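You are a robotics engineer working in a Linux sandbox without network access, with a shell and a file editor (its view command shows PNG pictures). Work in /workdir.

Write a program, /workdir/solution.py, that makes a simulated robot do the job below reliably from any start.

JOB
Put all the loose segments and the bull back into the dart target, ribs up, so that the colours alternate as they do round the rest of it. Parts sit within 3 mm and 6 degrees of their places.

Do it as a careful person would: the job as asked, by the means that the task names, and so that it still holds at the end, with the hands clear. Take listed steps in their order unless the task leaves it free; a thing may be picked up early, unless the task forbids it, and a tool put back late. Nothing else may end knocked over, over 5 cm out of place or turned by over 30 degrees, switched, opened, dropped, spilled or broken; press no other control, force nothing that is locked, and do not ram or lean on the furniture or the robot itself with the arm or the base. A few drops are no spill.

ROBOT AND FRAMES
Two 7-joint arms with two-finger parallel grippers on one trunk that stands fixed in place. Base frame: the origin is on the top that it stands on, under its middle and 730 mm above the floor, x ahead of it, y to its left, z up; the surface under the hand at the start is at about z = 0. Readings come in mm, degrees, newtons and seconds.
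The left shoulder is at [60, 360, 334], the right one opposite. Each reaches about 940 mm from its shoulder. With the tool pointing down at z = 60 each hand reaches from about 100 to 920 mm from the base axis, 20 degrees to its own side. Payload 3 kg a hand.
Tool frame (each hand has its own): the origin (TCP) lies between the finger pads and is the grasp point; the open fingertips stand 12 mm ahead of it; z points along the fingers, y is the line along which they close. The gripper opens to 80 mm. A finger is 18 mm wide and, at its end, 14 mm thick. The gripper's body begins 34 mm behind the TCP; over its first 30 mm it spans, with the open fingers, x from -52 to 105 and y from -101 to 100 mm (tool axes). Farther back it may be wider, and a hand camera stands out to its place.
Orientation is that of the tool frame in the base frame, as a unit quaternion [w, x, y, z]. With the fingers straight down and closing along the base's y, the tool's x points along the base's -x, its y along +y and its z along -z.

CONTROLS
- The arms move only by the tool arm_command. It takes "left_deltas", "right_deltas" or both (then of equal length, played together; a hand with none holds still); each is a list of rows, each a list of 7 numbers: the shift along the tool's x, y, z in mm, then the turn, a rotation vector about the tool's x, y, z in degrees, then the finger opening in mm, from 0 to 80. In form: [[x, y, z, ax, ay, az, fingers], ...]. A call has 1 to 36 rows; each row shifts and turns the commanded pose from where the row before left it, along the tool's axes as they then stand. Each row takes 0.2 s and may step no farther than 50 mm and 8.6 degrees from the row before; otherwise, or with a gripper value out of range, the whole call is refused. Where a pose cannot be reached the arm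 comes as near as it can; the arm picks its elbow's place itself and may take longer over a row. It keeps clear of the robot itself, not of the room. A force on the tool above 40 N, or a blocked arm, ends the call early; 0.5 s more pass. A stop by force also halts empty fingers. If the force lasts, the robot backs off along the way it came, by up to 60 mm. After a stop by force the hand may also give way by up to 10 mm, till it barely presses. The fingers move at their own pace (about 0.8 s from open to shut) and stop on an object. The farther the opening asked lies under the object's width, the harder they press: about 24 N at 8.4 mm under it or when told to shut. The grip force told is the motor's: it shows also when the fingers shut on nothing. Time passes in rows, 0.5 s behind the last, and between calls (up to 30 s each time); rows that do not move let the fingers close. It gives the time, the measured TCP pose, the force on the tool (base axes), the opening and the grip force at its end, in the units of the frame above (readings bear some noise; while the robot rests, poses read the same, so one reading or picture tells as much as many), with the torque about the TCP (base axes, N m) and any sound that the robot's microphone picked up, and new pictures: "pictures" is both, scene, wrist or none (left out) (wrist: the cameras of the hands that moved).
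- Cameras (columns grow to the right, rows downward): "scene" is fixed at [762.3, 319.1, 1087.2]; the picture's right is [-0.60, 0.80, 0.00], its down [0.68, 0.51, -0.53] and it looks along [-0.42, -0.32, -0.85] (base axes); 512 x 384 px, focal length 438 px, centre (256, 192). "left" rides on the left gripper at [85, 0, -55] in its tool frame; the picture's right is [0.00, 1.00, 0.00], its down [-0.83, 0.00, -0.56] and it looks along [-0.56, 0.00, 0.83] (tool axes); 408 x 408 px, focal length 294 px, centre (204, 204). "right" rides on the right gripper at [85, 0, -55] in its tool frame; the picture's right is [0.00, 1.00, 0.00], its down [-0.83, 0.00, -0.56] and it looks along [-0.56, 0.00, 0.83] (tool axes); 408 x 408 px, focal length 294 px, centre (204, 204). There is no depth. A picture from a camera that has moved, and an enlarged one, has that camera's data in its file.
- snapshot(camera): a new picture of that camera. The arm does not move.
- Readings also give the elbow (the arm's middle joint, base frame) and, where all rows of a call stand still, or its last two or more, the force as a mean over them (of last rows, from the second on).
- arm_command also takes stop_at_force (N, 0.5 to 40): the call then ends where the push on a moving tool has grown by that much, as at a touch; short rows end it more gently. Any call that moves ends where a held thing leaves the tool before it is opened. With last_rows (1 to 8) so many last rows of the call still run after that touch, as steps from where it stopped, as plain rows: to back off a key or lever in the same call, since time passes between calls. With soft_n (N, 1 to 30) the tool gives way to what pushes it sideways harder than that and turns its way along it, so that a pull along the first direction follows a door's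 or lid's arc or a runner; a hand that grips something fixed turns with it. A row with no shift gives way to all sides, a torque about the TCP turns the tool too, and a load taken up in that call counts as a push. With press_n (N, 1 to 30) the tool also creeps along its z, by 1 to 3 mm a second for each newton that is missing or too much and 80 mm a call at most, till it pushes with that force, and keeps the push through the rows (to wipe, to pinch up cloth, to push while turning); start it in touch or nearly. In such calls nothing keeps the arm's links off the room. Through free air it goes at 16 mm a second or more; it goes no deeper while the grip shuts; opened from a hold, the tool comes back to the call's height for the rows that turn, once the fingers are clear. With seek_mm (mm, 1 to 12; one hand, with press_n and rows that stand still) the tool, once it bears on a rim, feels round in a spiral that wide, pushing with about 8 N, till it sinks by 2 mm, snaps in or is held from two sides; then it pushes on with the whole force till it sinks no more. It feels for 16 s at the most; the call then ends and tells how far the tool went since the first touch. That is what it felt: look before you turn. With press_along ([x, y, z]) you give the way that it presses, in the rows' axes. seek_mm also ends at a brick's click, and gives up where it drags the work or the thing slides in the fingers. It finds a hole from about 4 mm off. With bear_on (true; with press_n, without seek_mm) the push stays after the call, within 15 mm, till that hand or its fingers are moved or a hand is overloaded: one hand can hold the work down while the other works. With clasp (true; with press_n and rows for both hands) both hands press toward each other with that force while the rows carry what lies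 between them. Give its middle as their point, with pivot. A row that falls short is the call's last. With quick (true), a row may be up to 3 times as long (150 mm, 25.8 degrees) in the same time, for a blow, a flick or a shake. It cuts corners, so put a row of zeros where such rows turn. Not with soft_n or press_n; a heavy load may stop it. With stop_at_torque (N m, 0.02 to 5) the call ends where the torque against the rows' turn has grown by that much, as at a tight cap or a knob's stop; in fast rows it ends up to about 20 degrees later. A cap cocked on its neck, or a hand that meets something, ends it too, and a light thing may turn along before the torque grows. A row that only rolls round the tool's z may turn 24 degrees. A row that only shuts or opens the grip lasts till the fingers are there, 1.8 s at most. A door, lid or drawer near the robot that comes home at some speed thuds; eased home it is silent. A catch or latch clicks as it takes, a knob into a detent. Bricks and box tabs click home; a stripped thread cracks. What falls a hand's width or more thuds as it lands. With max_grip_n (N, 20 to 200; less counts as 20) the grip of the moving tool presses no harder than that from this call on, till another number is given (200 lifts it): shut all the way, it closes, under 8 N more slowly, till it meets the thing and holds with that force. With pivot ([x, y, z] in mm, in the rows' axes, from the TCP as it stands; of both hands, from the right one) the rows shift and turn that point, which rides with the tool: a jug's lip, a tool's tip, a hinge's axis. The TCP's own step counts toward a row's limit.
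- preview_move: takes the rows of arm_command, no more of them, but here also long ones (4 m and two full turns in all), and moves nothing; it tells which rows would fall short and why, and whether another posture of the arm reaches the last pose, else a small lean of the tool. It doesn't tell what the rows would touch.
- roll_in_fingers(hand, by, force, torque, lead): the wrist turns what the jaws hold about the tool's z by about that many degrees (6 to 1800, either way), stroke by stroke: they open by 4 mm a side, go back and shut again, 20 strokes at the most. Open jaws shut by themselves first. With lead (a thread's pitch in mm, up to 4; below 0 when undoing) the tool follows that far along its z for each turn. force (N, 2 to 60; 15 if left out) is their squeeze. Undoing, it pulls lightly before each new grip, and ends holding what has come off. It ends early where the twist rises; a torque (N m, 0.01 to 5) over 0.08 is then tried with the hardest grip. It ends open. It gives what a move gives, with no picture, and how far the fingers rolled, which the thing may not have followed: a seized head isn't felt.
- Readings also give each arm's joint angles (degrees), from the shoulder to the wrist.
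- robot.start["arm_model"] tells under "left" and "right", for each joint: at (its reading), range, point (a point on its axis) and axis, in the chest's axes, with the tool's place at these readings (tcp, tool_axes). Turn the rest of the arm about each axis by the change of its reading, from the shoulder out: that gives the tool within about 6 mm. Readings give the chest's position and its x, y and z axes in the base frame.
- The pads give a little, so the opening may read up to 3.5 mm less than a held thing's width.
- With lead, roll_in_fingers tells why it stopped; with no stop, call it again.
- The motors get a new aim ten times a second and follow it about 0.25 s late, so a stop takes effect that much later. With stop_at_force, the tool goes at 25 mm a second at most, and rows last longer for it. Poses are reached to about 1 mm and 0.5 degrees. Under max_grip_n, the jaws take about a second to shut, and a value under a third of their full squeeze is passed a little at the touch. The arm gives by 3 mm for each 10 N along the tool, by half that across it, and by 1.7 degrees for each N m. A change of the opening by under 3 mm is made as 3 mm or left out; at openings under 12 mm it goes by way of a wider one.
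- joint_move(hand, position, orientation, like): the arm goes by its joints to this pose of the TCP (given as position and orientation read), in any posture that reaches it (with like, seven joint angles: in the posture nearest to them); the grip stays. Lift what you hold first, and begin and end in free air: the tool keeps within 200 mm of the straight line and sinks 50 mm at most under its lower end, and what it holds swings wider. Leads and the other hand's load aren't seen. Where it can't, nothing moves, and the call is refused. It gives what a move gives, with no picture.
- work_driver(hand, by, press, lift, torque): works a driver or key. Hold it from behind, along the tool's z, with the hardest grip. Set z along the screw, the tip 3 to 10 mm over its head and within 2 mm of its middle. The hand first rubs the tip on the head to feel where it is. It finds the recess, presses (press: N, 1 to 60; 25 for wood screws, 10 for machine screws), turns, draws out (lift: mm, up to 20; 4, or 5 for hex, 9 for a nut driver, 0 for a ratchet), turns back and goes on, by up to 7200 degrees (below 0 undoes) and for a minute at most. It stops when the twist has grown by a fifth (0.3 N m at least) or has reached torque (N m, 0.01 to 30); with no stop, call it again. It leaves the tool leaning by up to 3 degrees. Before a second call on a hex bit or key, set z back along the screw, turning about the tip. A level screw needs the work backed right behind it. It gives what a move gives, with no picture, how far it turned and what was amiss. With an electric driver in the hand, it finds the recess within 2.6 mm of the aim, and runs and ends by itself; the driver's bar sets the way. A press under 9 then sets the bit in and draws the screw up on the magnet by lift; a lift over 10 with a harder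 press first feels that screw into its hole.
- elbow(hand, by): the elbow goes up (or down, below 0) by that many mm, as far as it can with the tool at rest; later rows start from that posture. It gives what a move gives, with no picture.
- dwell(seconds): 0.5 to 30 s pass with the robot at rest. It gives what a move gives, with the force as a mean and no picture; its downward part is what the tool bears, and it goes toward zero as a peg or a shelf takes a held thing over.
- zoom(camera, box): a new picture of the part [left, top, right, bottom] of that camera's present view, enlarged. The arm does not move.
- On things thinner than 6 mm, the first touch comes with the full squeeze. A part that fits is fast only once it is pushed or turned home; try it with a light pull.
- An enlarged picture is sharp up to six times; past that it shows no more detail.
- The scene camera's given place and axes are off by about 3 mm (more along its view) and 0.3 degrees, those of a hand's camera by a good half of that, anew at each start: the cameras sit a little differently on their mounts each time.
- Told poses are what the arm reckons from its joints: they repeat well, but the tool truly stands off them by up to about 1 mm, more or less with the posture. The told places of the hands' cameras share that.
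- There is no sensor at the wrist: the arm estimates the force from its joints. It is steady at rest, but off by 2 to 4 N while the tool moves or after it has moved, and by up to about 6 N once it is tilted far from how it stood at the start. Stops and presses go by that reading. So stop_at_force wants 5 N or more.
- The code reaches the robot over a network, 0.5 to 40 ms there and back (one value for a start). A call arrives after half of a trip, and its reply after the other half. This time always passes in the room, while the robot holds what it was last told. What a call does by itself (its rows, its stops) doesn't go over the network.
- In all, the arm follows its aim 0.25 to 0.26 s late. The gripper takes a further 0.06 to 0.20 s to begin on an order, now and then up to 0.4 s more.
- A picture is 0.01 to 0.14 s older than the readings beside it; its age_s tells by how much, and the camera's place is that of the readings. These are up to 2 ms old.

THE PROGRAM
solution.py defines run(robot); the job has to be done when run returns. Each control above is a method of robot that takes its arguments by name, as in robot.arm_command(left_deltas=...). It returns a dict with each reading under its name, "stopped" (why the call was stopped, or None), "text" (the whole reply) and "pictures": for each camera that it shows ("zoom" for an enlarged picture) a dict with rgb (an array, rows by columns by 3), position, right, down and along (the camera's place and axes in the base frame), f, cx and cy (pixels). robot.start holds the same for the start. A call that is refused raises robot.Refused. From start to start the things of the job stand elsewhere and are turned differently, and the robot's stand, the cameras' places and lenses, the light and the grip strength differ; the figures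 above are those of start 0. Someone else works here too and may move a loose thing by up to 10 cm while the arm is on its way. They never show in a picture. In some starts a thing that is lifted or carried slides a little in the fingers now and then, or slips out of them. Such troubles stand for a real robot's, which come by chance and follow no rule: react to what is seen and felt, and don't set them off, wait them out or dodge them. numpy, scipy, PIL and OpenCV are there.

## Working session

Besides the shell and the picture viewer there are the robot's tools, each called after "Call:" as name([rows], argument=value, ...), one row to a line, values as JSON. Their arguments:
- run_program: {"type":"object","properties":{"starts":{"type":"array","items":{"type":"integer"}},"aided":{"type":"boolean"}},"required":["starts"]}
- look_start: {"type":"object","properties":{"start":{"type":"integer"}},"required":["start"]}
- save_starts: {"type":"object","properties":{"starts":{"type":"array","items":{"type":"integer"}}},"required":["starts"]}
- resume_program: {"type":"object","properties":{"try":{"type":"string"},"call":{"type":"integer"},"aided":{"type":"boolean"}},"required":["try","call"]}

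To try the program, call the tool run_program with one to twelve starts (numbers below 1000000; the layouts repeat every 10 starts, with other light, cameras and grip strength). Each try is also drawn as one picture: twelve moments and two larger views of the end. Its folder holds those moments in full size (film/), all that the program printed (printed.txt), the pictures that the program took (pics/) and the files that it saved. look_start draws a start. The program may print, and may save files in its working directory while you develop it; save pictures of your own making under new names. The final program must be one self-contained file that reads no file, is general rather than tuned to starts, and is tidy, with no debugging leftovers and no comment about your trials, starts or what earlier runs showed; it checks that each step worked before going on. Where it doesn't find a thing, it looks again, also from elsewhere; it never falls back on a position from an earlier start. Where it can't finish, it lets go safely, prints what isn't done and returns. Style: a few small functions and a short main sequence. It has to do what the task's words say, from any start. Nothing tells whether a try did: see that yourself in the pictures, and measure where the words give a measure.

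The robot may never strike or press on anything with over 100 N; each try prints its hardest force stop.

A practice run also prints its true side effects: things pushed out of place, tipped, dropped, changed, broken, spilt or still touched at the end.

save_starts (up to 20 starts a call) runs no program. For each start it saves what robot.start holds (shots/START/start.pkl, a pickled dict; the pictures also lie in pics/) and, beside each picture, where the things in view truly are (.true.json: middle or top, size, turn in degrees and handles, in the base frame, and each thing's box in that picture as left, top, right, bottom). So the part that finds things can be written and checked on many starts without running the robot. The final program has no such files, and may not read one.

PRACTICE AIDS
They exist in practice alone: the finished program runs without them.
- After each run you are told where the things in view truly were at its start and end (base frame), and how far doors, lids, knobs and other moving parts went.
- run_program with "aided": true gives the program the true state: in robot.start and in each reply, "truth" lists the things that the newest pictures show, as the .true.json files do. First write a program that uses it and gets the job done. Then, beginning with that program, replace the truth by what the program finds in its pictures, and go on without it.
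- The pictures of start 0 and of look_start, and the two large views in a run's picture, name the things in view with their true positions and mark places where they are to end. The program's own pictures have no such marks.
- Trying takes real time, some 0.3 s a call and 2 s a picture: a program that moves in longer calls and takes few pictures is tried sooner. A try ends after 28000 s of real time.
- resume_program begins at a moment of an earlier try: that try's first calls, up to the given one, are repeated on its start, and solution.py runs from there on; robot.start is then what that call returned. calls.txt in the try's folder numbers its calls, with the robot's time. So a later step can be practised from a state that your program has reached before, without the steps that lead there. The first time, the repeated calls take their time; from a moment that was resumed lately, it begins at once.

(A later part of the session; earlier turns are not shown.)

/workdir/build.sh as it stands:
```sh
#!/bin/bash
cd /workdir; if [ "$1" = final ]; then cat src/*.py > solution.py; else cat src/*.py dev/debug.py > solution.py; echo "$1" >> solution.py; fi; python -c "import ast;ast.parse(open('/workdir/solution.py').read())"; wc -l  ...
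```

```bash
cd /workdir && cat src/a_base.py src/b_chain.py src/c_arm.py
```

```text
"""Puts the loose segments and the bull back into the dart target.

Lengths are in mm and angles in degrees. A pose is a 4 x 4 matrix, in the base frame unless said otherwise.
"""
from contextlib import suppress
from copy import copy
from dataclasses import dataclass, field, replace

import cv2
import numpy as np
from numpy.linalg import inv, norm
from scipy.signal import fftconvolve
from scipy.spatial.transform import Rotation

RANDOM = np.random.default_rng(0)


# ---------------------------------------------------------------- poses

def shift(x=0.0, y=0.0, z=0.0):
    pose = np.tile(np.eye(4), (*np.broadcast(x, y, z).shape, 1, 1))
    pose[..., 0, 3], pose[..., 1, 3], pose[..., 2, 3] = x, y, z
    return pose


def turn(x=0.0, y=0.0, z=0.0):
    """The pose that turns by this rotation vector."""
    vectors = np.stack(np.broadcast_arrays(x, y, z), -1).astype(float)
    pose = shift(0 * vectors[..., 0])
    turns = Rotation.from_rotvec(vectors.reshape(-1, 3), degrees=True)
    pose[..., :3, :3] = turns.as_matrix().reshape(*vectors.shape, 3)
    return pose


def turn_of(pose):
    return Rotation.from_matrix(pose[..., :3, :3]).as_rotvec(degrees=True)


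def heading(pose):
    return np.degrees(np.arctan2(pose[..., 1, 0], pose[..., 0, 0]))


def standing(x, y, z, yaw):
    return shift(x, y, z) @ turn(z=yaw)


def pointing_down(yaw, lean):
    """A tool that points down, with its camera toward yaw, and leans its fingers that way."""
    return turn(z=yaw) @ turn(x=180) @ turn(y=lean)


def moved(pose, points):
    return points @ np.swapaxes(pose[..., :3, :3], -1, -2) + pose[..., None, :3, 3]


def unit(vectors):
    return vectors / (norm(vectors, axis=-1, keepdims=True) + 1e-12)


def angle(a, b):
    return np.degrees(np.arccos(np.clip((unit(a) * unit(b)).sum(-1), -1, 1)))


def apart(a, b):
    """The level distance between two poses."""
    return norm(a[:2, 3] - b[:2, 3])


def swept(profile, half_width, step):
    """Points on the surface that a line through these (x, z) covers as it goes along y."""
    line = np.vstack([np.linspace(a, b, int(norm(np.subtract(b, a)) / step) + 2) for a, b in zip(profile, profile[1:])])
    across = np.linspace(-half_width, half_width, int(2 * half_width / step) + 2)
    return np.array([(x, y, z) for x, z in np.unique(line, axis=0) for y in across])


def gap(a, b):
    """The least distance between two sets of balls (x, y, z, radius)."""
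    b = np.swapaxes(b, -1, -2)
    p, q = a[..., :3], b[..., :3, :]
    squares = (p * p).sum(-1, keepdims=True) + (q * q).sum(-2, keepdims=True) - 2 * p @ q
    return (np.sqrt(abs(squares)) - a[..., 3:] - b[..., 3:, :]).min((-1, -2), initial=np.inf)


# ---------------------------------------------------------------- the robot's shape

# Balls (x, y, z, radius) round a hand in the tool's frame, round the left arm's foot, and round the pole between the arms.
HAND = np.array([(0, y, z, 29) for y in (-75, -38, 0, 38, 75) for z in (-60, -88)] + [(0, y, -50, 17) for y in (-84, 84)]
                + [(x, y, z, 4) for x, z in ((-48, -49), (-48, -72), (101, -66), (101, -85)) for y in (-11, 11)]
                + [(80, 0, -70, 18), (50, 0, -75, 14), (-32, 0, -60, 18)]
                + [(0, y, -125, 28) for y in (-68, 68)] + [(0, 0, -z, 48) for z in (120, 160, 200, 245)], float)
FOOT = np.array([(x, -6, z, 62) for x in (4.5, -65) for z in range(15, 150, 26)]
                + [(0, 0, z, 57) for z in (185, 230, 280, 334)], float)
POLE = np.array([(0, 0, 15, 70), (0, 0, 45, 68)] + [(x, 0, 105, 33) for x in (-80, -45, -10, 25, 60)]
                + [(16 - 0.2 * z, 0, z, 23) for z in range(150, 900, 30)], float)
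FROM_ARMS, FROM_POLE, RESERVE = 41, 9, 2           # the robot keeps about so far from itself, less a reserve
ROOM = np.array([(-330, -830), (900, 900)])      # the arms keep between these corners
# Points on the side of the gripper's body and camera that may come near the table, and round the shut fingers.
UNDERSIDE = np.vstack([swept([(-24, -62), (-24, -36), (24, -36), (24, -62)], 100, 14),
                       swept([(-52, -70), (-52, -45)], 14, 10),
                       swept([(45, -62), (75, -58), (95, -48.5), (105, -62), (105, -80)], 14, 7)])
FINGERS = np.array([(x, y, z) for x in (-9, 0, 9) for y in (-14, -7, -0.1, 0.1, 7, 14) for z in (12, 0, -12, -24)])
CAMERA, SIGHT = np.array([85, 0, -55]), unit(np.array([-0.56, 0, 0.83]))


def finger_points(opening):
    return FINGERS + np.multiply.outer(opening, np.sign(FINGERS) * [0, 0.5, 0])


def hand_balls(tools, opening):
    """The balls round the fingertips and the hand at these poses of the tool."""
    opening = np.broadcast_to(opening, len(tools))[:, None, None]
    tips = np.array([(0, -6, 5, 9), (0, 6, 5, 9)]) + opening * [(0, -0.5, 0, 0), (0, 0.5, 0, 0)]
    balls = np.concatenate([tips, np.tile(HAND, (len(tools), 1, 1))], 1)
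    return np.concatenate([moved(tools, balls[..., :3]), balls[..., 3:]], 2)


def crowding(room):
    return (np.clip(25 - room, 0, None) / 12) ** 2 + 3 * np.clip(-room, 0, None)


class Chain:
    """An arm's kinematics, and its shape as balls. Joint angles come in rows, one for each posture."""

    def __init__(self, start, name):
        model, chest = start["arm_model"][name], np.array(start["chest position"])
        self.at, self.limits = np.array(model["at"]), np.array(model["range"]).T
        self.limits[0, 3] = 30                     # the elbow is straight there
        self.points, self.axes = np.array(model["point"]) + chest, unit(np.array(model["axis"]))
        self.tool = shift(*(model["tcp"] + chest))
        self.tool[:3, :3] = Rotation.from_matrix(np.transpose(model["tool_axes"])).as_matrix()
        self.shoulder, self.mirror = self.points[0], self.axes[0, 2]
        self.foot = FOOT * [1, np.sign(self.shoulder[1]), 1, 1] + [*self.shoulder[:2], 0, 0]

    def forward(self, q):
        """The tool's poses, and each joint's point and axis."""
        angles = np.radians(np.atleast_2d(q) - self.at)[..., None, None]
        cross = np.cross(np.eye(3), self.axes[:, None])
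        steps = np.tile(np.eye(4), (len(angles), 7, 1, 1))
        steps[..., :3, :3] += np.sin(angles) * cross + (1 - np.cos(angles)) * (cross @ cross)
        steps[..., :3, 3:] = (np.eye(3) - steps[..., :3, :3]) @ self.points[..., None]
        for joint in range(1, 7):
            steps[:, joint] = steps[:, joint - 1] @ steps[:, joint]
        axes = (steps[..., :3, :3] @ self.axes[..., None])[..., 0]
        return steps[:, -1] @ self.tool, moved(steps, self.points[:, None])[:, :, 0], axes

    def inverse(self, poses, q):
        """The postures near q that reach the poses, and whether they do."""
        for _ in range(25):
            tool, points, axes = self.forward(q)
            miss = np.c_[(poses - tool)[..., :3, 3] / 300, np.radians(turn_of(poses @ inv(tool)))]
            rates = np.concatenate([np.cross(axes, tool[:, None, :3, 3] - points) / 300, axes], 2)
            square = np.swapaxes(rates, 1, 2) @ rates + 1e-3 * np.eye(6)
            step = np.degrees(rates @ np.linalg.solve(square, miss[..., None]))[..., 0]
            q = np.clip(q + step / np.maximum(1, abs(step).max(1, keepdims=True) / 25), *self.limits)
            if abs(step).max() < 0.01:
                break
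        return q, norm(miss, axis=1) < 0.003

    def guesses(self, poses, swing):
        """Rough postures for the poses, with the elbow swung out by that much."""
        wrist = poses[:, :3, 3] - 240 * poses[:, :3, 2] - self.shoulder
        q = np.tile([0.0, 10, swing, 130, 0, 40, 0], (len(poses), 1))
        q[:, 0] = self.mirror * np.degrees(np.arctan2(wrist[:, 1], wrist[:, 0])) - swing
        tool, _, axes = self.forward(q)
        roll, middle = np.sign(axes[:, 6, 2]) * (heading(poses) - heading(tool)), self.limits[:, 6].mean()
        q[:, 6] = (roll - middle + 180) % 360 - 180 + middle
        return q

    def balls(self, q, opening):
        """The balls round the upper arm, the elbow and forearm, the wrist, and the hand."""
        tool, points, axes = self.forward(q)
        shoulder, upper, elbow, wrist = np.swapaxes(points[:, 1:5], 0, 1)
        ahead, side = axes[:, 4] * self.mirror, axes[:, 5] * self.mirror
        links = ([(shoulder + k * axes[:, 1], 58) for k in (-72, 72)]
                 + [(shoulder + k * (upper - shoulder), 58) for k in (0.2, 0.4, 0.6)],
                 [(shoulder + 0.8 * (upper - shoulder), 58)] + [(elbow + k * axes[:, 3], 58) for k in (-55, 55)]
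                 + [(wrist - back * ahead + out * side, radius) for back, out, radius in
                    ((330, 0, 58), (270, 0, 58), (215, 20, 50), (160, 60, 36), (110, 75, 34), (60, 80, 38))],
                 [(wrist + 78 * side, 52), (wrist, 54)])
        links = [np.stack([np.c_[at, np.full(len(at), radius)] for at, radius in link], 1) for link in links]
        return *links, hand_balls(tool, opening)

    def clearance(self, q, opening, other):
        """The room to spare from the arm itself, the other arm's balls, the pole and the surroundings."""
        upper, fore, wrist, hand = self.balls(q, opening)
        far = np.concatenate([wrist, hand], 1)
        outer = np.concatenate([fore, far], 1)
        whole = np.concatenate([upper, outer], 1)
        inside = np.minimum(whole[..., :2] - ROOM[0], ROOM[1] - whole[..., :2]) - whole[..., 3:]
        return np.min([gap(whole, other) - FROM_ARMS, gap(outer, self.foot) - FROM_ARMS, gap(whole, POLE) - FROM_POLE,
                       gap(far, upper) - FROM_ARMS, gap(hand[:, :-4], fore) - 10, inside.min((1, 2)),
                       (fore[..., 2] - fore[..., 3]).min(1) - 60, (wrist[..., 2] - wrist[..., 3]).min(1) - 60], 0)

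    def behind(self, q):
        """Whether the wrist is behind the gap beside the pole, which it gets through only with the arm folded up."""
        x, y, _ = self.forward(q.reshape(-1, 7))[1][:, 4].T
        return ((x < 0) & (abs(y) < abs(self.shoulder[1]))).reshape(q.shape[:-1])

    def strain(self, q, opening, other):
        """How awkward the postures are; infinite where they are of no use."""
        slack = np.minimum(q - self.limits[0], self.limits[1] - q)
        room = self.clearance(q, opening, other)
        strain = crowding(slack).sum(1) + crowding(room) + ((q[:, [2, 4]] / 70) ** 2).sum(1)
        return np.where((slack.min(1) > 5.5) & (room > -RESERVE), strain, np.inf)


# ---------------------------------------------------------------- moving an arm

PARKED, FOLDED = np.array([(28.0, -55, -45, 135, -35, 90, 20), (108, -50, 26, 149, -5, 120, 10)])
OVER_ALL = 46                                      # nothing on the table or the board stands as high as this


class Trouble(Exception):
    """A step didn't work."""


class Arm(Chain):
    """An arm of the robot. `aim` is its commanded pose, `pose` the measured one."""

    def __init__(self, robot, name):
        super().__init__(robot.start, name)
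        self.robot, self.name, self.other = robot, name, None
        self.opening, self.load, self.mounts = 80, np.empty((0, 3)), []
        self.note(robot.start)
        self.aim = self.pose

    def note(self, reply):
        self.q, self.width = np.array(reply[self.name + "_joint angles"]), reply[self.name + "_grip_width"]
        self.pose = shift(*reply[self.name + "_position"])
        self.pose[:3, :3] = Rotation.from_quat(np.roll(reply[self.name + "_orientation"], -1)).as_matrix()

    def call(self, control, goal, **arguments):
        """Runs a control and tells whether the tool got to the goal."""
        try:
            reply = getattr(self.robot, control)(**arguments)
        except self.robot.Refused as refusal:
            raise Trouble(f"{control} was refused: {refusal}") from None
        self.note(reply)
        miss = inv(goal) @ self.pose
        arrived = not reply["stopped"] and norm(miss[:3, 3]) < 3 and norm(turn_of(miss)) < 2
        self.aim = goal if arrived else self.pose
        if len(self.load) and self.width < 4:
            raise Trouble("the part slipped out")
        return arrived

    def slide(self, goal, opening=None, step=25, **options):
        """Moves the tool along a straight line."""
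        self.opening = self.opening if opening is None else opening
        way = inv(self.aim) @ goal
        count = min(36, int(max(norm(way[:3, 3]) / step, norm(turn_of(way)) / 6)) + 1)
        poses = [shift(*k * way[:3, 3]) @ turn(*k * turn_of(way)) for k in np.linspace(0, 1, count + 1)]
        steps = inv(poses[:-1]) @ poses[1:]
        rows = np.c_[steps[:, :3, 3], turn_of(steps), np.full(count, self.opening)].tolist()
        return self.call("arm_command", goal, **{self.name + "_deltas": rows}, **options)

    def touch(self, goal, step=3):
        """Moves slowly, and no farther than to a touch. The force is noisy, so a stop has to come twice to count."""
        for _ in range(5):
            before = self.pose
            arrived = self.slide(goal, step=step, stop_at_force=5)
            if arrived or norm((self.pose - before)[:3, 3]) < 1.5:
                break
        return arrived

    def seek(self):
        """Presses downward and feels round till what the fingers hold sinks."""
        self.call("arm_command", self.aim, **{self.name + "_deltas": [[0] * 6 + [self.opening]] * 3}, press_n=6,
                  seek_mm=4, press_along=(-self.pose[2, :3]).tolist())
        self.aim = self.pose

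    def grip(self, opening):
        """Sets the fingers, and waits till they are there or rest on something."""
        expected = opening
        for _ in range(4 if opening != self.opening else 0):
            self.slide(self.aim, opening)
            if abs(self.width - expected) < 1.5:
                break
            expected = self.width

    def release(self, rise, opening=14):
        self.load = self.load[:0]
        self.grip(min(80, max(self.width + 7, opening)))
        self.slide(shift(z=rise) @ self.pose)

    def open_wide(self, q, otherwise):
        """Opens the fingers all the way if the robot's own body leaves room for that in this posture."""
        self.grip(80 if self.clearance(q, 80, self.other.body(PARKED))[0] > 0 else otherwise)

    @property
    def fixtures(self):
        """The balls round both arms' feet and the pole, with the room that these need."""
        return np.vstack([np.vstack([self.foot, self.other.foot]) + [0, 0, 0, FROM_ARMS], POLE + [0, 0, 0, FROM_POLE]])

    def body(self, q):
        return np.vstack([link[0] for link in self.balls(q, 80)] + [self.foot])

    def lowest(self, tools):
        """The height of the lowest point of the hand and its load at these poses."""
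        return moved(tools, np.vstack([UNDERSIDE, finger_points(self.opening), self.load]))[..., 2].min(-1)

    def postures(self, poses, opening=80, lift=0):
        """For each pose the least strain to work there, and the posture for it `lift` higher up."""
        other, count, swings = self.other.body(PARKED), len(poses), (0, -45, 45, -90, 90)
        q = np.vstack([self.guesses(poses, swing) for swing in swings])
        strain, poses, opening = np.zeros(len(q)), np.tile(poses, (len(swings), 1, 1)), np.resize(opening, len(q))
        for height in sorted({0, lift}):
            alive = np.isfinite(strain)
            if alive.any():
                q[alive], reached = self.inverse(shift(z=height) @ poses[alive], q[alive])
                worst = np.maximum(strain[alive], self.strain(q[alive], opening[alive], other))
                strain[alive] = np.where(reached, worst, np.inf)
        best = strain.reshape(-1, count).argmin(0) * count + np.arange(count)
        return strain[best], q[best]

    def levelled(self, q, ends, shares, rise=0):
        """The postures near q whose tool has the height and lean that lie at these shares between two poses."""
        tool = self.forward(q)[0]
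        wanted = ends[0, 2] + shares[:, None] * (ends[1, 2] - ends[0, 2])
        up = unit(wanted[:, :3])
        turns = unit(np.cross(up, tool[:, 2, :3])) * angle(up, tool[:, 2, :3])[:, None]
        tool[:, :3, :3] = tool[:, :3, :3] @ Rotation.from_rotvec(turns, degrees=True).as_matrix()
        tool[:, 2, 3] = wanted[:, 3] + rise
        return self.inverse(tool, q)[0]

    def spare(self, q):
        """The least room to spare in these postures: that of the arm, and that of its load from the feet and the pole."""
        load = np.insert(moved(self.forward(q)[0], self.load).reshape(-1, 3), 3, 10, axis=1)
        return np.array([self.clearance(q, self.opening, self.other.body(self.other.q)).min(), gap(load, self.fixtures)])

    def leg(self, start, end):
        """Postures that lead from one posture to another without touching anything, or None."""
        ends = self.forward([start, end])[0]
        low = self.lowest(ends).min()
        floor, least = min(low - 3, (low + OVER_ALL) / 2), np.minimum(0, self.spare([start, end]) - 1)
        for count in (1, 2, 3, 5):
            shares = np.linspace(0, 1, count + 1)
            stops = self.levelled(start + shares[:, None] * (end - start), ends, shares)
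            stops[0], stops[-1] = start, end
            q = np.vstack([np.linspace(a, b, int(abs(b - a).max() / 4) + 3) for a, b in zip(stops, stops[1:])])
            tool = self.forward(q)[0]
            leaning = angle(tool[:, None, 2, :3], ends[:, 2, :3]).sum(1)
            steady = tool[:, 2, 3].max() < ends[:, 2, 3].max() + 15 and leaning.max() < leaning[0] + 16
            if self.lowest(tool).min() > floor and (steady or not len(self.load)) and (self.spare(q) > least).all():
                return list(stops[1:])
        return None

    def route(self, start, goal):
        """The direct way between two postures or, failing that, one by way of a posture farther and farther off it."""
        direct, ends = self.leg(start, goal), self.forward([start, goal])[0]
        if direct:
            return direct
        for spread in np.linspace(8, 60, 200):
            middle = np.clip((start + goal) / 2 + RANDOM.normal(0, spread, (1, 7)), *self.limits)
            middle = self.levelled(middle, ends, np.array([0.5]), RANDOM.uniform(0, 4 * spread))
            if np.isfinite(self.strain(middle, self.opening, self.other.body(self.other.q))[0]):
                first = self.leg(start, middle[0])
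                second = first and self.leg(middle[0], goal)
                if second:
                    return first + second
        raise Trouble(f"the {self.name} arm finds no clear way")

    def travel(self, q, pose=None):
        """Goes to a posture by the joints, after parking the other arm. Short stages keep to the way that was checked."""
        if q is not PARKED:
            self.other.park()
        stops = [self.q]
        for goal in [q] if self.behind(q) == self.behind(self.q) else [FOLDED, q]:
            stops += self.route(stops[-1], goal)
        for stop in np.vstack([np.linspace(a, b, int(abs(b - a)[:6].max() / 35) + 2)[1:] for a, b in zip(stops, stops[1:])]):
            goal = pose if pose is not None and np.array_equal(stop, q) else self.forward(stop)[0][0]
            if not self.call("joint_move", goal, hand=self.name, position=goal[:3, 3].tolist(), like=stop.tolist(),
                             orientation=np.roll(Rotation.from_matrix(goal[:3, :3]).as_quat(), 1).tolist()):
                raise Trouble(f"the {self.name} arm was stopped on its way")

    def park(self):
        if abs(self.q - PARKED).max() > 8:
            self.travel(PARKED)

    def view(self):
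        """A picture by the hand's camera, whose true place on the hand is told by where it sees the finger pads."""
        view = View(self.robot.snapshot(camera=self.name)["pictures"][self.name])
        if self.width > 79.5:
            pads, found = fit(view, lambda *_: PADS, self.pose, (3, 3, 3, 0.2, 0.2, 0.2), 4, signed=True)
            if found > 0.7 or not self.mounts:
                self.mounts.append(inv(pads) @ view.camera)
        if self.mounts:
            view.place(self.pose @ np.median(self.mounts, 0))
        view.hide_fingers(self.pose, self.width)
        return view

    def peer(self, point, offset):
        """Takes a picture of a point from about that far off it."""
        poses = np.array([pointing_down(yaw, lean) for yaw in range(0, 360, 20) for lean in range(-6, 75, 10)])
        poses = shift(*point) @ poses @ shift(*-(CAMERA + norm(offset) * SIGHT))
        askew = angle(poses[:, :3, :3] @ SIGHT, -np.array(offset))
        fitting = (askew < 22) & (self.lowest(poses) > OVER_ALL + 30)
        poses = poses[fitting]
        strain, q = self.postures(poses)
        best = np.argmin(strain + askew[fitting] / 6)
        if not np.isfinite(strain[best]):
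            raise Trouble(f"the {self.name} camera can't get there")
        self.travel(q[best], poses[best])
        self.grip(80)
        view = self.view()
        view.hide_balls(np.vstack([self.foot, self.other.foot, POLE]))
        return view
```

```bash
cd /workdir && cat src/f_plan.py && cat dev/debug.py
```

```text
# ---------------------------------------------------------------- planning

LIFT = 48                                          # a part is carried this far over where it stands
UP = shift(z=LIFT)
LEANS = (0, 13, 26, -13, -21)
FAIR = 10                                          # a move that costs more is a tight or a shaky one


@dataclass
class Grasp:
    """A way to hold a part. Its poses are the tool's, in the frame of the part or of the place that it goes to."""
    take: np.ndarray                               # before the fingers shut
    hold: np.ndarray                               # once they have centred the part
    put: np.ndarray
    width: float
    opening: float
    cost: float


@dataclass
class Move:
    """A part's way to a cell, or to a spot on the table from which it can be taken to one."""
    cost: float
    arm: Arm
    part: Thing
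    grasp: Grasp
    goal: Thing
    postures: tuple                                # over the part and over the goal


def top_grasps(shape):
    """The grasps by the top that fit between the ribs on the board, with the fingertips just clear of the body."""
    grasps = []
    for yaw in shape.grips:
        for lean in LEANS:
            corner, width = 9 * np.sign(lean), shape.span(yaw + 90)
            tool = (turn(z=yaw) @ shift(corner * (abs(lean) / 45 - 1), 0, shape.height - 9) @ pointing_down(0, lean)
                    @ shift(corner, 0, -12))
            grasps.append(Grasp(tool, tool, tool, width, width + 12, abs(lean) / 13))
    return grasps


def pinch(shape, tools):
    """Where on the tool's y the two pads meet a part, the lesser of their areas on it, and how askew they are."""
    x, y, z = np.moveaxis(moved(np.float32(inv(tools)), np.float32(shape.skin[:700])), 2, 0)
    between, facing = (abs(x) < 9) & (z < 11), np.float32(tools[:, :3, 1] @ shape.normals[:700].T)
    ends = [np.where(between, side * y, -99).max(1) for side in (1, -1)]
    areas = [(between & (z > -6) & (side * y > end[:, None] - 3) & (side * facing > 0.9)).mean(1)
             for side, end in zip((1, -1), ends)]
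    axis = abs(tools[:, :3, 1])
    square = np.maximum(axis[:, 2], norm(axis[:, :2], axis=1)) if shape.round else axis.max(1)
    return -ends[1], ends[0], 4 * len(shape.skin) * np.minimum(*areas), np.degrees(np.arccos(square.clip(0, 1)))


def righting(shape, holds):
    """For each hold, how the tool stands in the frame of a spot to leave the part as upright as it can, and the cost."""
    tools = pointing_down(0, np.arange(-42, 65, 4))
    ups = tools[:, 2, :3] @ np.swapaxes(holds[:, :3, :3], 1, 2)
    rest = (ups @ holds[:, :3, 3:])[..., 0] - (ups @ shape.skin[:100].T).min(-1)
    least = np.maximum(3 - moved(tools, UNDERSIDE)[..., 2].min(-1), 1 - moved(tools, FINGERS)[..., 2].min(-1))
    height = np.maximum(rest, least)
    tilt = np.degrees(np.arccos(np.clip(abs(ups[..., 2]) if shape.round else ups[..., 2], -1, 1)))
    cost = tilt / 4 + (height - rest) / 2 + angle(tools[:, 2, :3], np.array([0, 0, -1])) / 26
    best = np.arange(len(holds)), cost.argmin(1)
    parts = tools[best[1]] @ inv(holds)
    return inv(standing(*parts[:, :2, 3].T, -height[best], heading(parts))) @ tools[best[1]], cost[best]


def rate(part, relief, robot, tools):
    """The fields of the grasps with these poses of the tool, and by how much each is short of room."""
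    takes = inv(part.pose) @ tools
    low, high, area, askew = pinch(part.shape, takes)
    aside, opening = (low + high) / 2, 2 * np.maximum(high, -low).clip(0) + 3 * relief.margin
    holds = takes @ shift(y=aside.clip(-40, 40))
    balls = np.concatenate([hand_balls(lift @ tools, opening) for lift in (shift(), UP)], 1)
    room, (puts, cost) = gap(balls, robot), righting(part.shape, holds)
    cost += (120 / (area + 1) + askew / 3 + norm((part.pose @ holds)[:, :2, 3] - part.middle[:2], axis=1) / 12
             + abs(aside) / 5 + abs(tools[:, 2, 0]) * 2 + abs(tools[:, 2, 1]) * 8)
    lacks = [-room - RESERVE, (20 - area) / 4, opening - 80, relief.margin - 1 - relief.room(tools, UNDERSIDE).min(1),
             0.5 - relief.room(tools, finger_points(opening)).min(1)]
    return (takes, holds, puts, high - low, opening, cost), crowding(room), np.clip(lacks, 0, None).sum(0)


def any_grasps(part, relief, fixtures):
    """For each turn and lean of the tool a good grasp of a part, however it lies, found by jiggling the tool."""
    robot = fixtures[np.argsort(norm(fixtures[:, :3] - part.middle, axis=1) - fixtures[:, 3])[:14]]
    seeds = np.array([(heading(part.pose) + yaw, lean, 0, *part.middle + [0, 0, 12])
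                      for yaw in range(0, 360, 30) for lean in range(-38, 60, 12)])
    settings, leeway = seeds, np.array([15, 8, 25, 40, 40, 40])

    def rated(settings):
        yaw, lean, roll, *place = settings.T
        return rate(part, relief, robot, shift(*place) @ pointing_down(yaw, lean) @ turn(x=roll))

    for spread in np.geomspace(8, 0.5, 60 // relief.margin):
        steps = RANDOM.normal(0, spread, (20, *seeds.shape)) * (RANDOM.random((20, *seeds.shape)) < 0.5)
        trials = np.clip(np.vstack([[settings], settings + steps]), seeds - leeway, seeds + leeway).reshape(-1, 6)
        fields, crowded, lack = rated(trials)
        best = (fields[-1].clip(0, 60) + crowded.clip(0, 11) + 6 * lack + 3 * (lack > 0)).reshape(-1, len(seeds)).argmin(0)
        settings = trials[best * len(seeds) + np.arange(len(seeds))]
    fields, _, lack = rated(settings)
    return [Grasp(*row) for row, short in zip(zip(*fields), lack) if not short]


def reach(arm, things, grasps, tool, relief=None):
    """For each thing and grasp the strain of the arm to "take" or to "put" there, and its posture over the thing."""
    tools = np.array([thing.pose for thing in things])[:, None] @ [getattr(grasp, tool) for grasp in grasps]
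    opening = np.tile([grasp.opening for grasp in grasps], (len(things), 1))
    free = norm(tools[..., :2, 3] - arm.shoulder[:2], axis=-1) < 900
    if relief:
        free &= relief.admits(tools, opening)
    strain, q = np.full(free.shape, np.inf), np.zeros((*free.shape, 7))
    if free.any():
        strain[free], q[free] = arm.postures(tools[free], opening[free], LIFT)
    return strain + FAIR * sum(norm(tools[..., :3, :3] - axes, axis=(2, 3)) < 0.4 for axes in things[0].failed), q


def cheapest(moves):
    return min((move for move in moves if move and np.isfinite(move.cost)), key=lambda move: move.cost, default=None)


def arm_move(arm, part, grasps, goals, reliefs, onward=0):
    """An arm's easiest move of a part to one of the goals. `onward` says how hard it is to go on from each."""
    strain, above = reach(arm, [part], grasps, "take", reliefs[0])
    strain = strain[0] + [grasp.cost for grasp in grasps]
    usable = [index for index in np.argsort(strain)[:8 if reliefs[1] else None] if np.isfinite(strain[index])]
    if not usable:
        return None
    more, q = reach(arm, goals, [grasps[index] for index in usable], "put", reliefs[1])
    total = strain[usable] + (more.T + onward).T + 6 * FAIR * (arm.behind(q) != arm.behind(above[0, usable]))
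    goal, best = np.unravel_index(total.argmin(), total.shape)
    return Move(total[goal, best], arm, part, grasps[usable[best]], goals[goal], (above[0, usable[best]], q[goal, best]))


def direct_move(arms, part, cells, relief):
    return cheapest(arm_move(arm, part, top_grasps(part.shape), cells, (relief, None)) for arm in arms)


def relay_move(arms, part, cells, reliefs, spots):
    """A move, with any grasp, to a spot from which one of the arms can take the part to a cell."""
    shape, tops = part.shape, top_grasps(part.shape)
    spots = [replace(part, pose=pose) for spot in spots for pose in standing(*spot, 0, np.arange(0, 360, 30))
             if reliefs[1].room(pose, shape.skin * [1.2, 1.2, 1]).min() >= 0
             and gap(np.insert(moved(pose, shape.corners[0]), 3, 10, axis=1), arms[0].fixtures) > 0]
    onward = np.full(len(spots), np.inf)
    for arm in arms:
        last = reach(arm, cells, tops, "put")[0].min(0) + [grasp.cost for grasp in tops]
        best = [index for index in np.argsort(last)[:4] if np.isfinite(last[index])]
        if best and spots:
            first = reach(arm, spots, [tops[index] for index in best], "take", reliefs[1])[0]
            onward = np.minimum(onward, (first + last[best]).min(1))
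    onward += [(apart(spot.pose, part.pose) + apart(spot.pose, cells[0].pose)) / 300 for spot in spots]
    good = np.flatnonzero(np.isfinite(onward))
    grasps = any_grasps(part, reliefs[0], arms[0].fixtures)
    return cheapest(arm_move(arm, part, grasps, [spots[index] for index in good], reliefs, onward[good])
                    for arm in arms if grasps and len(good))




# ======== dev only
import pickle, time, builtins
np.set_printoptions(precision=1, suppress=True, linewidth=200)
LOG, _calls, _state, _file = [], [0], {"t": 0, "carries": 0}, open("dev.txt", "w")
def say(*a, **k): builtins.print(*a, file=_file, flush=True, **k)
def print(*a): say("\n!!", *a); builtins.print(*a)
def _wrap(cls, name, after=None, before=None):
    f = getattr(cls, name)
    def g(self, *a, **k):
        if before: before(self, *a)
        r = f(self, *a, **k)
        if after: after(self, r, *a)
        return r
    setattr(cls, name, g)
def _6(p): return np.r_[p[:3, 3], turn_of(p)]
def _ln(t): return round(np.degrees(np.arcsin(np.clip(t[2, 0], -1, 1))))
_note = Arm.note
def note(self, reply):
    _note(self, reply); self.reply = reply; _calls[0] += reply is not self.robot.start; _state["t"] = reply["time"]
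    s = reply.get("stopped")
    if time.time() - _T0 > CAP: raise SystemExit("dev wall cap")
    if s and not any(w in s for w in ("it sank and bears", "changed by as much")): say("\n    STOP", round(reply["time"]), "call", _calls[0], s[:170], self.pose[:3, 3], self.width)
    for line in reply.get("text", "").split("\n"):
        if "sound" in line.lower() or "thud" in line: say("\n    SOUND", line[:120])
Arm.note = note
_call, _cf = Arm.call, open("calls_dev.txt", "w")
def call(self, control, goal, **k):
    try: return _call(self, control, goal, **k)
    finally:
        r = self.reply; builtins.print(_calls[0], round(r["time"], 1), self.name[0], control, {a: b for a, b in k.items() if a in ("stop_at_force", "seek_mm")}, "goal", _6(goal), "miss", (self.pose - goal)[:3, 3], round(norm(turn_of(inv(goal) @ self.pose)), 1), "q", self.q, "F", r[self.name + "_force"], "w", self.width, (r["stopped"] or "")[:70], file=_cf, flush=True)
Arm.call = call
_vi = View.__init__
def vi(self, picture):
    _calls[0] += 1; _vi(self, picture); self.n = len(LOG); LOG.append(dict(picture=picture, fits=[]))
View.__init__ = vi
def _things(j): return {k: [(t.shape.name, t.colour, t.pose.copy()) for t in getattr(j, k)] for k in ("things", "fixed", "filled", "cells")}
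_wrap(Arm, "view", lambda a, v: LOG[v.n].update(arm=a.name, tool=a.pose, width=a.width, q=a.q, camera=v.camera))
_wrap(Job, "find_board", lambda j, r: (say("board", _6(j.board), len(j.cells)), LOG[0].update(board=j.board)))
_wrap(Job, "survey", lambda j, r, *a: (LOG[0].update(survey=_things(j), n=len(LOG)), say("survey", len(LOG), "views", len([t for t in j.things if t.shape is not BLOCK]), "parts", len([t for t in j.things if t.shape is BLOCK]), "blocks", [f"{t} {t.score:.2f}" for t in j.things if t.score < .35])))
def _move(j, m):
    t, u = m.part.pose @ m.grasp.take, m.goal.pose @ m.grasp.put
    say(f"\n[v{len(LOG)} t{_state['t']:.0f} c{_calls[0]}] {m.part} {m.arm.name[0]} y{(heading(t) - heading(m.part.pose)) % 360:.0f} l{_ln(t)}>{_ln(u)} w{m.grasp.width:.0f}/{m.grasp.opening:.0f} c{m.cost:.1f} ->", m.goal.pose[:2, 3], "RELAY" * int(m.goal.pose[2, 3] < 3), end='')
_wrap(Job, "approach", before=_move)
_wrap(Job, "search", before=lambda j, p: say("\n  search", p, "c", _calls[0], "v", len(LOG), end=''))
def _inspected(j, r, p, point): LOG[-1].update(inspect=dict(_state.pop("locate", {}), colour=p.colour, shape=p.shape.name, point=point, known=_state["known"])); say("\n   inspect", point, r, "v", len(LOG), p.middle if r else "", "x,z", p.pose[:3, 0] * 10, p.pose[:3, 2] * 10, end='')
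_wrap(Job, "inspect", _inspected, lambda j, p, point: _state.update(known=_things(j)))
_locate, _refit, _fit = locate, refit, fit
def locate(views, *a):
    r = _locate(views, *a); _state["locate"] = dict(views=[v.n for v in views], pose=r[0], score=r[1]); say(f"\n   locate {len(views)} views {r[1]:.2f}", end=''); return r
def refit(view, part):
    was, _state["found"] = part.pose, []; r = _refit(view, part); LOG[view.n]["refit"] = (part.shape.name, part.colour, was, part.pose)
    say(" refit", _6(inv(was) @ part.pose)[[0, 1, 5]], " ".join(f"{f:.2f}"[1:] for f in np.reshape(_state["found"], (-1, 2)).max(1)), end=''); return r
def fit(view, edges, pose, spread, reach, signed=False):
    r = _fit(view, edges, pose, spread, reach, signed)
    if spread[-1] == 8 and spread[0] == 3: _state["found"].append(r[1])
    elif signed and spread[0] == 5 and reach == 6:
        LOG[view.n]["fits"].append((getattr(edges, "__self__", None) and edges.__self__.name, pose, r[0], r[1]))
        say(" |", "B" if signed else "P", _6(inv(pose) @ r[0])[:3 if signed else 6], round(r[1], 2), end='')
    return r
_in_hand = in_hand
def in_hand(view, image, shape, tool, held):
    r = _in_hand(view, image, shape, tool, held); LOG[view.n]["held"] = (shape.name, held, r); d = _6(inv(held) @ r)
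    say(" | P" + " SLID" * int(norm(d[:3]) > 3 or norm(d[3:5]) > 4), d, end=''); return r
def _touched(a, r, goal): _state["goal"] = goal; say(f" T{(a.pose - goal)[2, 3]:.1f}", end='')
_wrap(Arm, "touch", _touched)
_wrap(Job, "pick", lambda j, r, m: say(f" w{m.arm.width:.1f}", end=''))
_wrap(Arm, "seek", lambda a, r: say(" SEEK", (a.pose - _state["goal"])[:3, 3], end=''))
def _drop(arm, q, pose=None):
    if len(arm.load) and sys._getframe(2).f_code.co_name == "insert":
        _state["carries"] += 1
        if _state["carries"] in DROPS:
            rng = np.random.default_rng(_state["carries"] + int(abs(arm.pose[0, 3]) * 10))
            share = rng.uniform(*DROPS[_state["carries"]])
            stops = [arm.q] + arm.route(arm.q, q); k = share * (len(stops) - 1); i = min(int(k), len(stops) - 2)
            mid = stops[i] + (k - i) * (stops[i + 1] - stops[i]); load, arm.load = arm.load, arm.load[:0]
            _travel(arm, mid)
            goal = shift(*rng.normal(0, 12, 2), 0) @ arm.aim @ turn(z=rng.normal(0, 5))
            say("\n  INJECTED DROP at", arm.pose[:3, 3], "c", _calls[0]); arm.slide(goal, arm.width + 16); arm.grip(0); arm.load = load
            raise Trouble("the part slipped out")
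import sys
_travel = Arm.travel
_wrap(Arm, "travel", before=_drop)
_run = run
def run(robot):
    t = time.time(); snap = robot.snapshot
    def snapshot(**k):
        r = snap(**k); TRUTH[len(LOG)] = r.get("truth"); return r
    robot.snapshot = snapshot
    try: _run(robot)
    finally: LOG[0]["truth"] = TRUTH; pickle.dump(LOG, open("log.pkl", "wb")); say("\nwall", round(time.time() - t), "cpu", round(time.process_time()), "robot", round(_state["t"]))
TRUTH, DROPS, _T0, CAP = {}, {}, time.time(), 1500
```

```bash
cd /workdir && cat src/g_job.py
```

```text
# ---------------------------------------------------------------- the job

LOOKOUTS = np.array([(x, side * y, 0) for side in (1, -1) for x, y in ((150, 580), (460, 540), (460, 170), (150, 150))])
ALL_ROUND = ((0, 0, 200), (120, 0, 150), (0, 120, 150), (-120, 0, 150), (0, -120, 150))
ORDER = (WIDE, NARROW, LONG, RING, SHORT, PLUG)     # large cells are filled first, so that nothing can fall into them


class Job:
    """What is known of the board, its cells and the loose things, and the steps that fill the cells."""

    def __init__(self, robot):
        self.robot, self.arms = robot, (Arm(robot, "left"), Arm(robot, "right"))
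        self.arms[0].other, self.arms[1].other = self.arms[::-1]
        self.board, self.last = None, None
        self.cells, self.filled, self.fixed, self.things, self.spots = [], [], [], [], []

    def park(self):
        for arm in sorted(self.arms, key=lambda arm: abs(arm.pose[1, 3])):
            arm.park()

    def known(self, but=None):
        return [thing for thing in self.fixed + self.filled + self.things if thing is not but]

    def book(self, part):
        """Counts a cell as filled if the part is in it."""
        for cell in [cell for cell in self.cells if cell.like(part)]:
            if (abs(cell.middle - part.middle) < [6, 6, 2]).all():
                self.cells.remove(cell)
                self.filled.append(cell)
                self.things = [thing for thing in self.things if thing is not part]

    # ---- finding things

    def peer(self, point, offset):
        """A picture of a point by whichever arm gets there, or None."""
        for arm in self.arms[::1 if point[1] > 0 else -1]:
            with suppress(Trouble):
                return arm.peer(point, offset)
        return None

    def find_board(self):
        guess = rough_board(View(self.robot.snapshot(camera="scene")["pictures"]["scene"]))[0]
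        for point in [guess[:3, 3], *LOOKOUTS]:
            for _ in range(2):
                view = self.peer(point, (0, 0, 470))
                pose, strength = rough_board(view) if view else (None, 0)
                if strength < 1500:
                    break
                if apart(pose, shift(*point)) < 30:
                    pose, found = fit_board(view, pose, 4)
                    if found > 0.3:
                        self.board = standing(*pose[:2, 3], 0, heading(pose))
                        return self.read_board(view)
                point = pose[:3, 3]
        raise Trouble("the target wasn't found")

    def read_board(self, view):
        """An empty cell looks black, so a black one is taken to be empty along with the coloured ones of its sector."""
        for sector in sectors(self.board):
            bare = all(looks_empty(view, cell) for cell in sector if cell.colour in ("red", "green"))
            for cell in sector:
                empty = bare and (cell.colour == "black" or looks_empty(view, cell))
                (self.cells if empty else self.fixed).append(cell)
        self.observe(view)

    def observe(self, view):
        """Adds what a view shows on the table to what is known; of two sightings the clearer one counts."""
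        for seen in things_on_table(view, self.board) if view else []:
            known = [thing for thing in self.things if thing.colour == seen.colour and norm(thing.middle - seen.middle) < 22]
            if not known:
                self.things.append(seen)
            elif seen.score > known[0].score:
                known[0].shape, known[0].pose, known[0].score = seen.shape, seen.pose, seen.score

    def wanted(self):
        """The known parts that fit an empty cell."""
        return [thing for thing in self.things if any(map(thing.like, self.cells)) and thing.tries < 12]

    def missing(self):
        """The parts that empty cells need and that aren't among the known things."""
        return [Thing(cell.shape, cell.colour, cell.pose) for index, cell in enumerate(self.cells)
                if sum(map(cell.like, self.cells[:index + 1])) > sum(map(cell.like, self.things))]

    def survey(self):
        for x, y in ((0, 0), (70, 90), (70, -90)):
            for point in LOOKOUTS + [x, y, 0] if self.missing() else []:
                self.observe(self.peer(point, (x, y, 430)))

    def inspect(self, part, point):
        """Looks at a place from all round. If the part is there, it's added to the known things."""
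        views = [view for view in (self.peer(point, offset) for offset in ALL_ROUND) if view]
        images = [evidence(view, part.colour, self.board, self.known()) for view in views]
        if len(views) < 2:
            return False
        pose, score = locate(views, images, Relief(self.board, self.known(), 0), part.shape, point)
        middle = np.c_[moved(pose, part.shape.middle[None]), 0]
        if score < 0.35 or min(gap(middle, arm.foot) for arm in self.arms) < 15:
            return False
        part.pose, part.score = pose, np.inf
        x, y, z = part.middle - [0, 0, part.shape.middle[2]]
        level = abs(pose[2, 2]) if part.shape.round else pose[2, 2]
        if z < 4 and level > 0.95:
            part.pose = standing(x, y, 0, heading(pose)) @ shift(*-part.shape.middle[:2])
        self.things.append(part)
        if level > 0.995:
            self.book(part)
        return True

    def search(self, part):
        """Looks for a part, however it lies: first near where it was, then, if a cell lacks it, everywhere.

        Things of its colour that fit no empty cell are forgotten, since one of them may be the part, mistaken.
        """
        self.things = [thing for thing in self.things
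                       if thing is not part and (thing.colour != part.colour or any(map(thing.like, self.cells)))]
        last, tried = np.r_[part.middle[:2], 22], []
        for point in [last, self.board[:3, 3], *LOOKOUTS] if any(map(part.like, self.missing())) else [last]:
            view = self.peer(point, (0, 0, 330 if point is last else 450))
            pixels = blobs(view, evidence(view, part.colour, self.board, self.known()), 22) if view else []
            leads = sorted((view.ground(pixel, 22) for pixel in pixels), key=lambda lead: norm(lead - point))
            for lead in [lead for lead in leads if norm(lead - point) < 130][:1] + [last] if point is last else leads[:3]:
                if all(norm(lead - other) > 35 for other in tried):
                    tried.append(lead)
                    if self.inspect(part, lead):
                        return

    def recheck(self, view, part):
        """Whether a close view bears out a standing part. If not, it's named anew or looked for."""
        seen = identify(view, part.colour, view.project(part.middle))
        if seen and seen.score > 0.5 and not seen.like(part):
            part.shape, part.pose = seen.shape, seen.pose
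        elif refit(view, part) or np.isinf(part.score):
            return True
        else:
            self.search(part)
        return False

    def check_board(self):
        view = self.peer(self.board[:3, 3], (0, 0, 430))
        for cell in [cell for cell in self.filled if view and cell.colour != "black" and looks_empty(view, cell)]:
            self.filled.remove(cell)
            self.cells.append(cell)

    # ---- choosing the next move

    def plan(self, part, margin):
        turns = range(0, 360, 45) if part.shape.round else [0]
        cells = [Thing(cell.shape, cell.colour, cell.pose @ turn(z=yaw))
                 for cell in self.cells if cell.like(part) for yaw in turns]
        reliefs = Relief(self.board, self.known(), margin), Relief(self.board, self.known(but=part), 4)
        move = direct_move(self.arms, part, cells, reliefs[0]) if part.stands else None
        if move and (move.cost < FAIR or part.relayed):
            return move
        spots = [spot for spot in self.spots + [part.middle[:2]] if norm(spot - self.board[:2, 3]) > RIM + 50
                 and all(norm(spot - thing.middle[:2]) > 65 for thing in self.known(but=part))]
        return cheapest([move, relay_move(self.arms, part, cells, reliefs, spots)])

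    def next_move(self):
        """Stays with the part in hand. Awkward ones are put off, since the others may make room for them."""
        def urgency(part):
            from_robot = norm(part.middle - [0, np.clip(part.middle[1], -360, 360), 0])
            return part is not self.last, part.put_off, ORDER.index(part.shape), -from_robot

        for part in 2 * sorted(self.wanted(), key=urgency):
            move = self.plan(part, 4) or self.plan(part, 2)
            if move and (move.cost < FAIR or part.put_off or not part.stands):
                self.last, part.tries = part, part.tries + 1
                return move
            part.put_off += 1
        return None

    # ---- the steps of a move

    def approach(self, move):
        """Brings the hand over the part, looks at it, and tells whether the move still suits it."""
        arm, part, grasp, planned = move.arm, move.part, move.grasp, move.part.pose
        arm.open_wide(move.postures[0], grasp.opening)
        arm.travel(move.postures[0], UP @ planned @ grasp.take)
        if part.stands and not self.recheck(arm.view(), part):
            return False
        turned = norm(turn_of(inv(planned) @ part.pose))
        if turned < 3 and apart(planned, part.pose) < 1.5:
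            return True
        return turned < 15 and np.isfinite(reach(arm, [part], [grasp], "take", Relief(self.board, self.known(), 1))[0]).all()

    def pick(self, move):
        arm, part, grasp = move.arm, move.part, move.grasp
        goal = part.pose @ grasp.take
        if not arm.slide(UP @ goal, grasp.opening):
            raise Trouble("the hand doesn't get over the part")
        arm.touch(goal)
        if norm(arm.pose[:3, 3] - goal[:3, 3]) > 4:
            raise Trouble("the fingers don't get down to the part")
        arm.grip(0)
        if not max(4, grasp.width - 12) < arm.width < grasp.width + 6:
            raise Trouble("the fingers don't hold the part")
        if not part.stands and not arm.touch(shift(z=9) @ arm.aim):
            raise Trouble("what the fingers hold doesn't come loose")
        arm.load = moved(inv(grasp.hold), np.vstack(part.shape.corners))
        self.things.remove(part)
        if part.stands:
            self.spots.append(part.middle[:2])
        arm.slide(UP @ goal)
        if arm.pose[2, 3] - goal[2, 3] < LIFT - 6:
            raise Trouble("the part wasn't lifted")

    def look_at_held(self, arm, part, held):
        """The part's pose in the tool's frame, and a view of what lies beyond it."""
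        view = arm.view()
        held = in_hand(view, evidence(view, part.colour, self.board, self.known()), part.shape, arm.pose, held)
        for corners in part.shape.corners:
            view.paint(view.free, moved(arm.pose @ held, corners), 0, grow=5)
        return held, view

    def insert(self, move):
        """Lowers the held part into its cell, as the hand's camera sees the two, and gives that place."""
        arm = move.arm
        held, _ = self.look_at_held(arm, move.part, inv(move.grasp.hold))
        arm.travel(move.postures[1], UP @ move.goal.pose @ move.grasp.put)
        for _ in range(2):
            held, view = self.look_at_held(arm, move.part, held)
            board, found = fit_board(view, self.board, 6)
            place = board @ inv(self.board) @ move.goal.pose
            goal = place @ inv(held)
            if found < 0.25 or not arm.slide(shift(z=30) @ goal):
                raise Trouble("the part can't be set over its cell")
            arm.touch(goal, step=1)
            if 2 < arm.pose[2, 3] - goal[2, 3] < BODY + 3:
                arm.seek()
            if arm.pose[2, 3] - goal[2, 3] < 4:
                return standing(*place[:2, 3], CELL_FLOOR, heading(place))
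            arm.slide(shift(z=goal[2, 3] + LIFT - arm.pose[2, 3]) @ arm.pose)
        raise Trouble("the part doesn't go into its cell")

    def tamp(self, move, place):
        """Lets go of a part in its cell and presses on it with shut fingers, to feel whether it's home."""
        arm, on_top = move.arm, shift(z=9) @ place @ move.grasp.put
        move.part.pose = move.goal.pose
        arm.slide(shift(z=1.5) @ arm.pose)         # fingers that bear on the part would slip down beside it and wedge it
        arm.release(17)
        arm.slide(shift(z=9) @ on_top)
        arm.grip(0)
        arm.touch(shift(z=-6) @ on_top, step=1)
        if abs(arm.pose[2, 3] - on_top[2, 3]) > 2.2:
            raise Trouble("the part isn't home")
        arm.slide(shift(z=LIFT - 9) @ on_top)
        self.book(move.part)

    def set_down(self, move):
        arm, part, goal = move.arm, move.part, move.goal.pose @ move.grasp.put
        arm.travel(move.postures[1], UP @ goal)
        arm.touch(shift(z=-3) @ goal)
        if norm(arm.pose[:3, 3] - goal[:3, 3]) > RIB_TOP:
            raise Trouble("the part doesn't get down to the table")
        arm.release(LIFT, move.grasp.opening)
        arm.open_wide(arm.q, arm.opening)
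        stood, part.pose, part.score, part.relayed = part.stands, move.goal.pose, 0, True
        self.things.append(part)
        if stood:
            self.recheck(arm.view(), part)
        else:
            self.search(part)

    def recover(self, move):
        """Takes a part that is still held back to where it lay, frees the hand, and looks where the part is now."""
        arm, part, move.part.relayed = move.arm, move.part, False
        with suppress(Trouble):
            if len(arm.load) and arm.width > 4:
                arm.slide(shift(z=max(0, LIFT - moved(arm.pose, arm.load)[:, 2].min())) @ arm.pose)
                arm.travel(move.postures[0], UP @ part.pose @ move.grasp.take)
        with suppress(Trouble):
            if len(arm.load) and arm.width > 4:
                arm.touch(shift(z=-3 - moved(arm.pose, arm.load)[:, 2].min()) @ arm.pose)
        if len(arm.load):
            part.pose = arm.pose @ inv(move.grasp.hold)
        arm.release(np.clip(110 - arm.pose[2, 3], 0, 80))
        arm.open_wide(arm.q, arm.opening)
        self.search(part)

    def fill_cells(self):
        while move := self.next_move():
            axes = (move.part.pose @ move.grasp.take)[:3, :3]
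            try:
                if self.approach(move):
                    self.pick(move)
                    if apart(move.goal.pose, self.board) > RIM:
                        self.set_down(move)
                    else:
                        self.tamp(move, self.insert(move))
            except Trouble as trouble:
                print(f"{move.part}: {trouble}")
                move.part.failed.append(axes)
                self.recover(move)


def run(robot):
    job = Job(robot)
    try:
        job.park()
        job.find_board()
        job.survey()
        for _ in range(3):
            job.fill_cells()
            job.check_board()
            if not job.cells:
                break
            for part in job.wanted() + job.missing():
                job.search(part)
        job.park()
    except Trouble as trouble:
        print(trouble)
    for cell in job.cells:
        print("not done:", cell)
```

```bash
cd /workdir && sed -n 1,80p dev/plan2.py; (timeout 550 python dev/plan2.py 0.2 0 1 2 3 4 > /tmp/p2a.txt 2>&1 & timeout 550 python dev/plan2.py 0.2 5 6 7 8 9 > /tmp/p2b.txt 2>&1; wait); cut -c1-260 /tmp/p2a.txt /tmp/p2b.txt | tail -40
```

```text
exec(open('dev/common.py').read())
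def desc(m):
    t=m.part.pose@m.grasp.take; u=m.goal.pose@m.grasp.put; ln=lambda t:round(np.degrees(np.arcsin(t[2,0])))
    return f'{m.part} {m.arm.name[0]} y{(heading(t)-heading(m.part.pose))%360:.0f} l{ln(t)}>{ln(u)} w{m.grasp.width:.0f} c{m.cost:.0f}'
def play(j,failing=0,rng=None):
    out=[]; n=0
    for n in range(150):
        m=j.next_move()
        if not m: break
        relay=apart(m.goal.pose,j.board)>RIM; a=m.arm
        a.opening=0; a.load=moved(inv(m.grasp.hold),np.vstack(m.part.shape.corners)); t0=time.time(); ok=True
        try:
            stops=[m.postures[0]]
            for g in [m.postures[1]] if a.behind(m.postures[1])==a.behind(m.postures[0]) else [FOLDED,m.postures[1]]: stops+=a.route(stops[-1],g)
            q=np.vstack([np.linspace(x,y,30) for x,y in zip(stops,stops[1:])]); s=a.spare(q)[1]+10
            if s<10 or time.time()-t0>3: out.append(f'{desc(m)} gap{a.spare(q[:1])[1]+10:.0f}>{s:.0f} stops{len(stops)} top{a.forward(q)[0][:,2,3].max():.0f} {time.time()-t0:.1f}s')
        except Trouble: out.append('NOWAY '+desc(m)); ok=False
        a.load=a.load[:0]; a.opening=80
        j.spots.append(m.part.middle[:2])
        if not ok or (failing and rng.random()<failing):
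            m.part.failed.append((m.part.pose@m.grasp.take)[:3,:3]); m.part.relayed=False
        elif relay: m.part.pose=m.goal.pose; m.part.relayed=True
        else: j.things.remove(m.part); c=[c for c in j.cells if c.like(m.part) and apart(c.pose,m.goal.pose)<1][0]; j.cells.remove(c); j.filled.append(c)
    return n,out
if __name__=='__main__':
  for L in map(int,sys.argv[2:]):
    j=job_of(L); t0=time.time(); parts=list(j.things); n,out=play(j,float(sys.argv[1]),np.random.default_rng(L))
    print(L,'moves',n,'maxtries',max(t.tries for t in parts),'%.0fs'%(time.time()-t0),'LEFT',[f'{t} {heading(t.pose):.0f}' for t in j.things if t.shape is not BLOCK],*out,sep=' | ',flush=True)
0 | moves | 29 | maxtries | 4 | 66s | LEFT | []
1 | moves | 28 | maxtries | 3 | 100s | LEFT | [] | yellow wide segment at 20, 108 r y277 l42>42 w52 c15 gap3>3 stops3 top85 0.1s | red long ring segment at 95, -478 r y75 l50>50 w18 c18 gap1>1 stops3 top64 0.0s
2 | moves | 32 | maxtries | 4 | 88s | LEFT | []
3 | moves | 27 | maxtries | 3 | 76s | LEFT | []
4 | moves | 27 | maxtries | 3 | 50s | LEFT | []
5 | moves | 36 | maxtries | 6 | 197s | LEFT | [] | yellow wide segment at 181, -298 l y360 l-34>-34 w50 c8 gap-6>-6 stops2 top65 0.0s | black wide segment at -23, -216 r y270 l50>50 w53 c70 gap10>10 stops4 top402 0.6s | black wide segment at -23, -216 l y284 l
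6 | moves | 30 | maxtries | 4 | 79s | LEFT | [] | black narrow segment at 215, 298 r y360 l-22>-22 w21 c6 gap6>6 stops6 top64 0.0s | red short ring segment at 176, -341 l y191 l-30>-30 w21 c27 gap4>4 stops4 top81 0.0s | red short ring segment at 176, -341 l y1
7 | moves | 29 | maxtries | 4 | 95s | LEFT | [] | yellow wide segment at 59, 223 r y358 l-30>-30 w52 c11 gap-3>-3 stops7 top69 0.1s
8 | moves | 29 | maxtries | 4 | 60s | LEFT | [] | yellow wide segment at 100, 238 r y270 l-34>-34 w53 c10 gap-8>-8 stops6 top65 0.0s | red long ring segment at 145, -448 r y90 l54>54 w16 c15 gap-3>-3 stops2 top68 0.0s
9 | moves | 26 | maxtries | 4 | 41s | LEFT | []
```

```bash
cd /workdir && rm -rf dev/src_v8 && cp -r src dev/src_v8 && ./build.sh "CAP=1800"
```

```text
1525 solution.py
```

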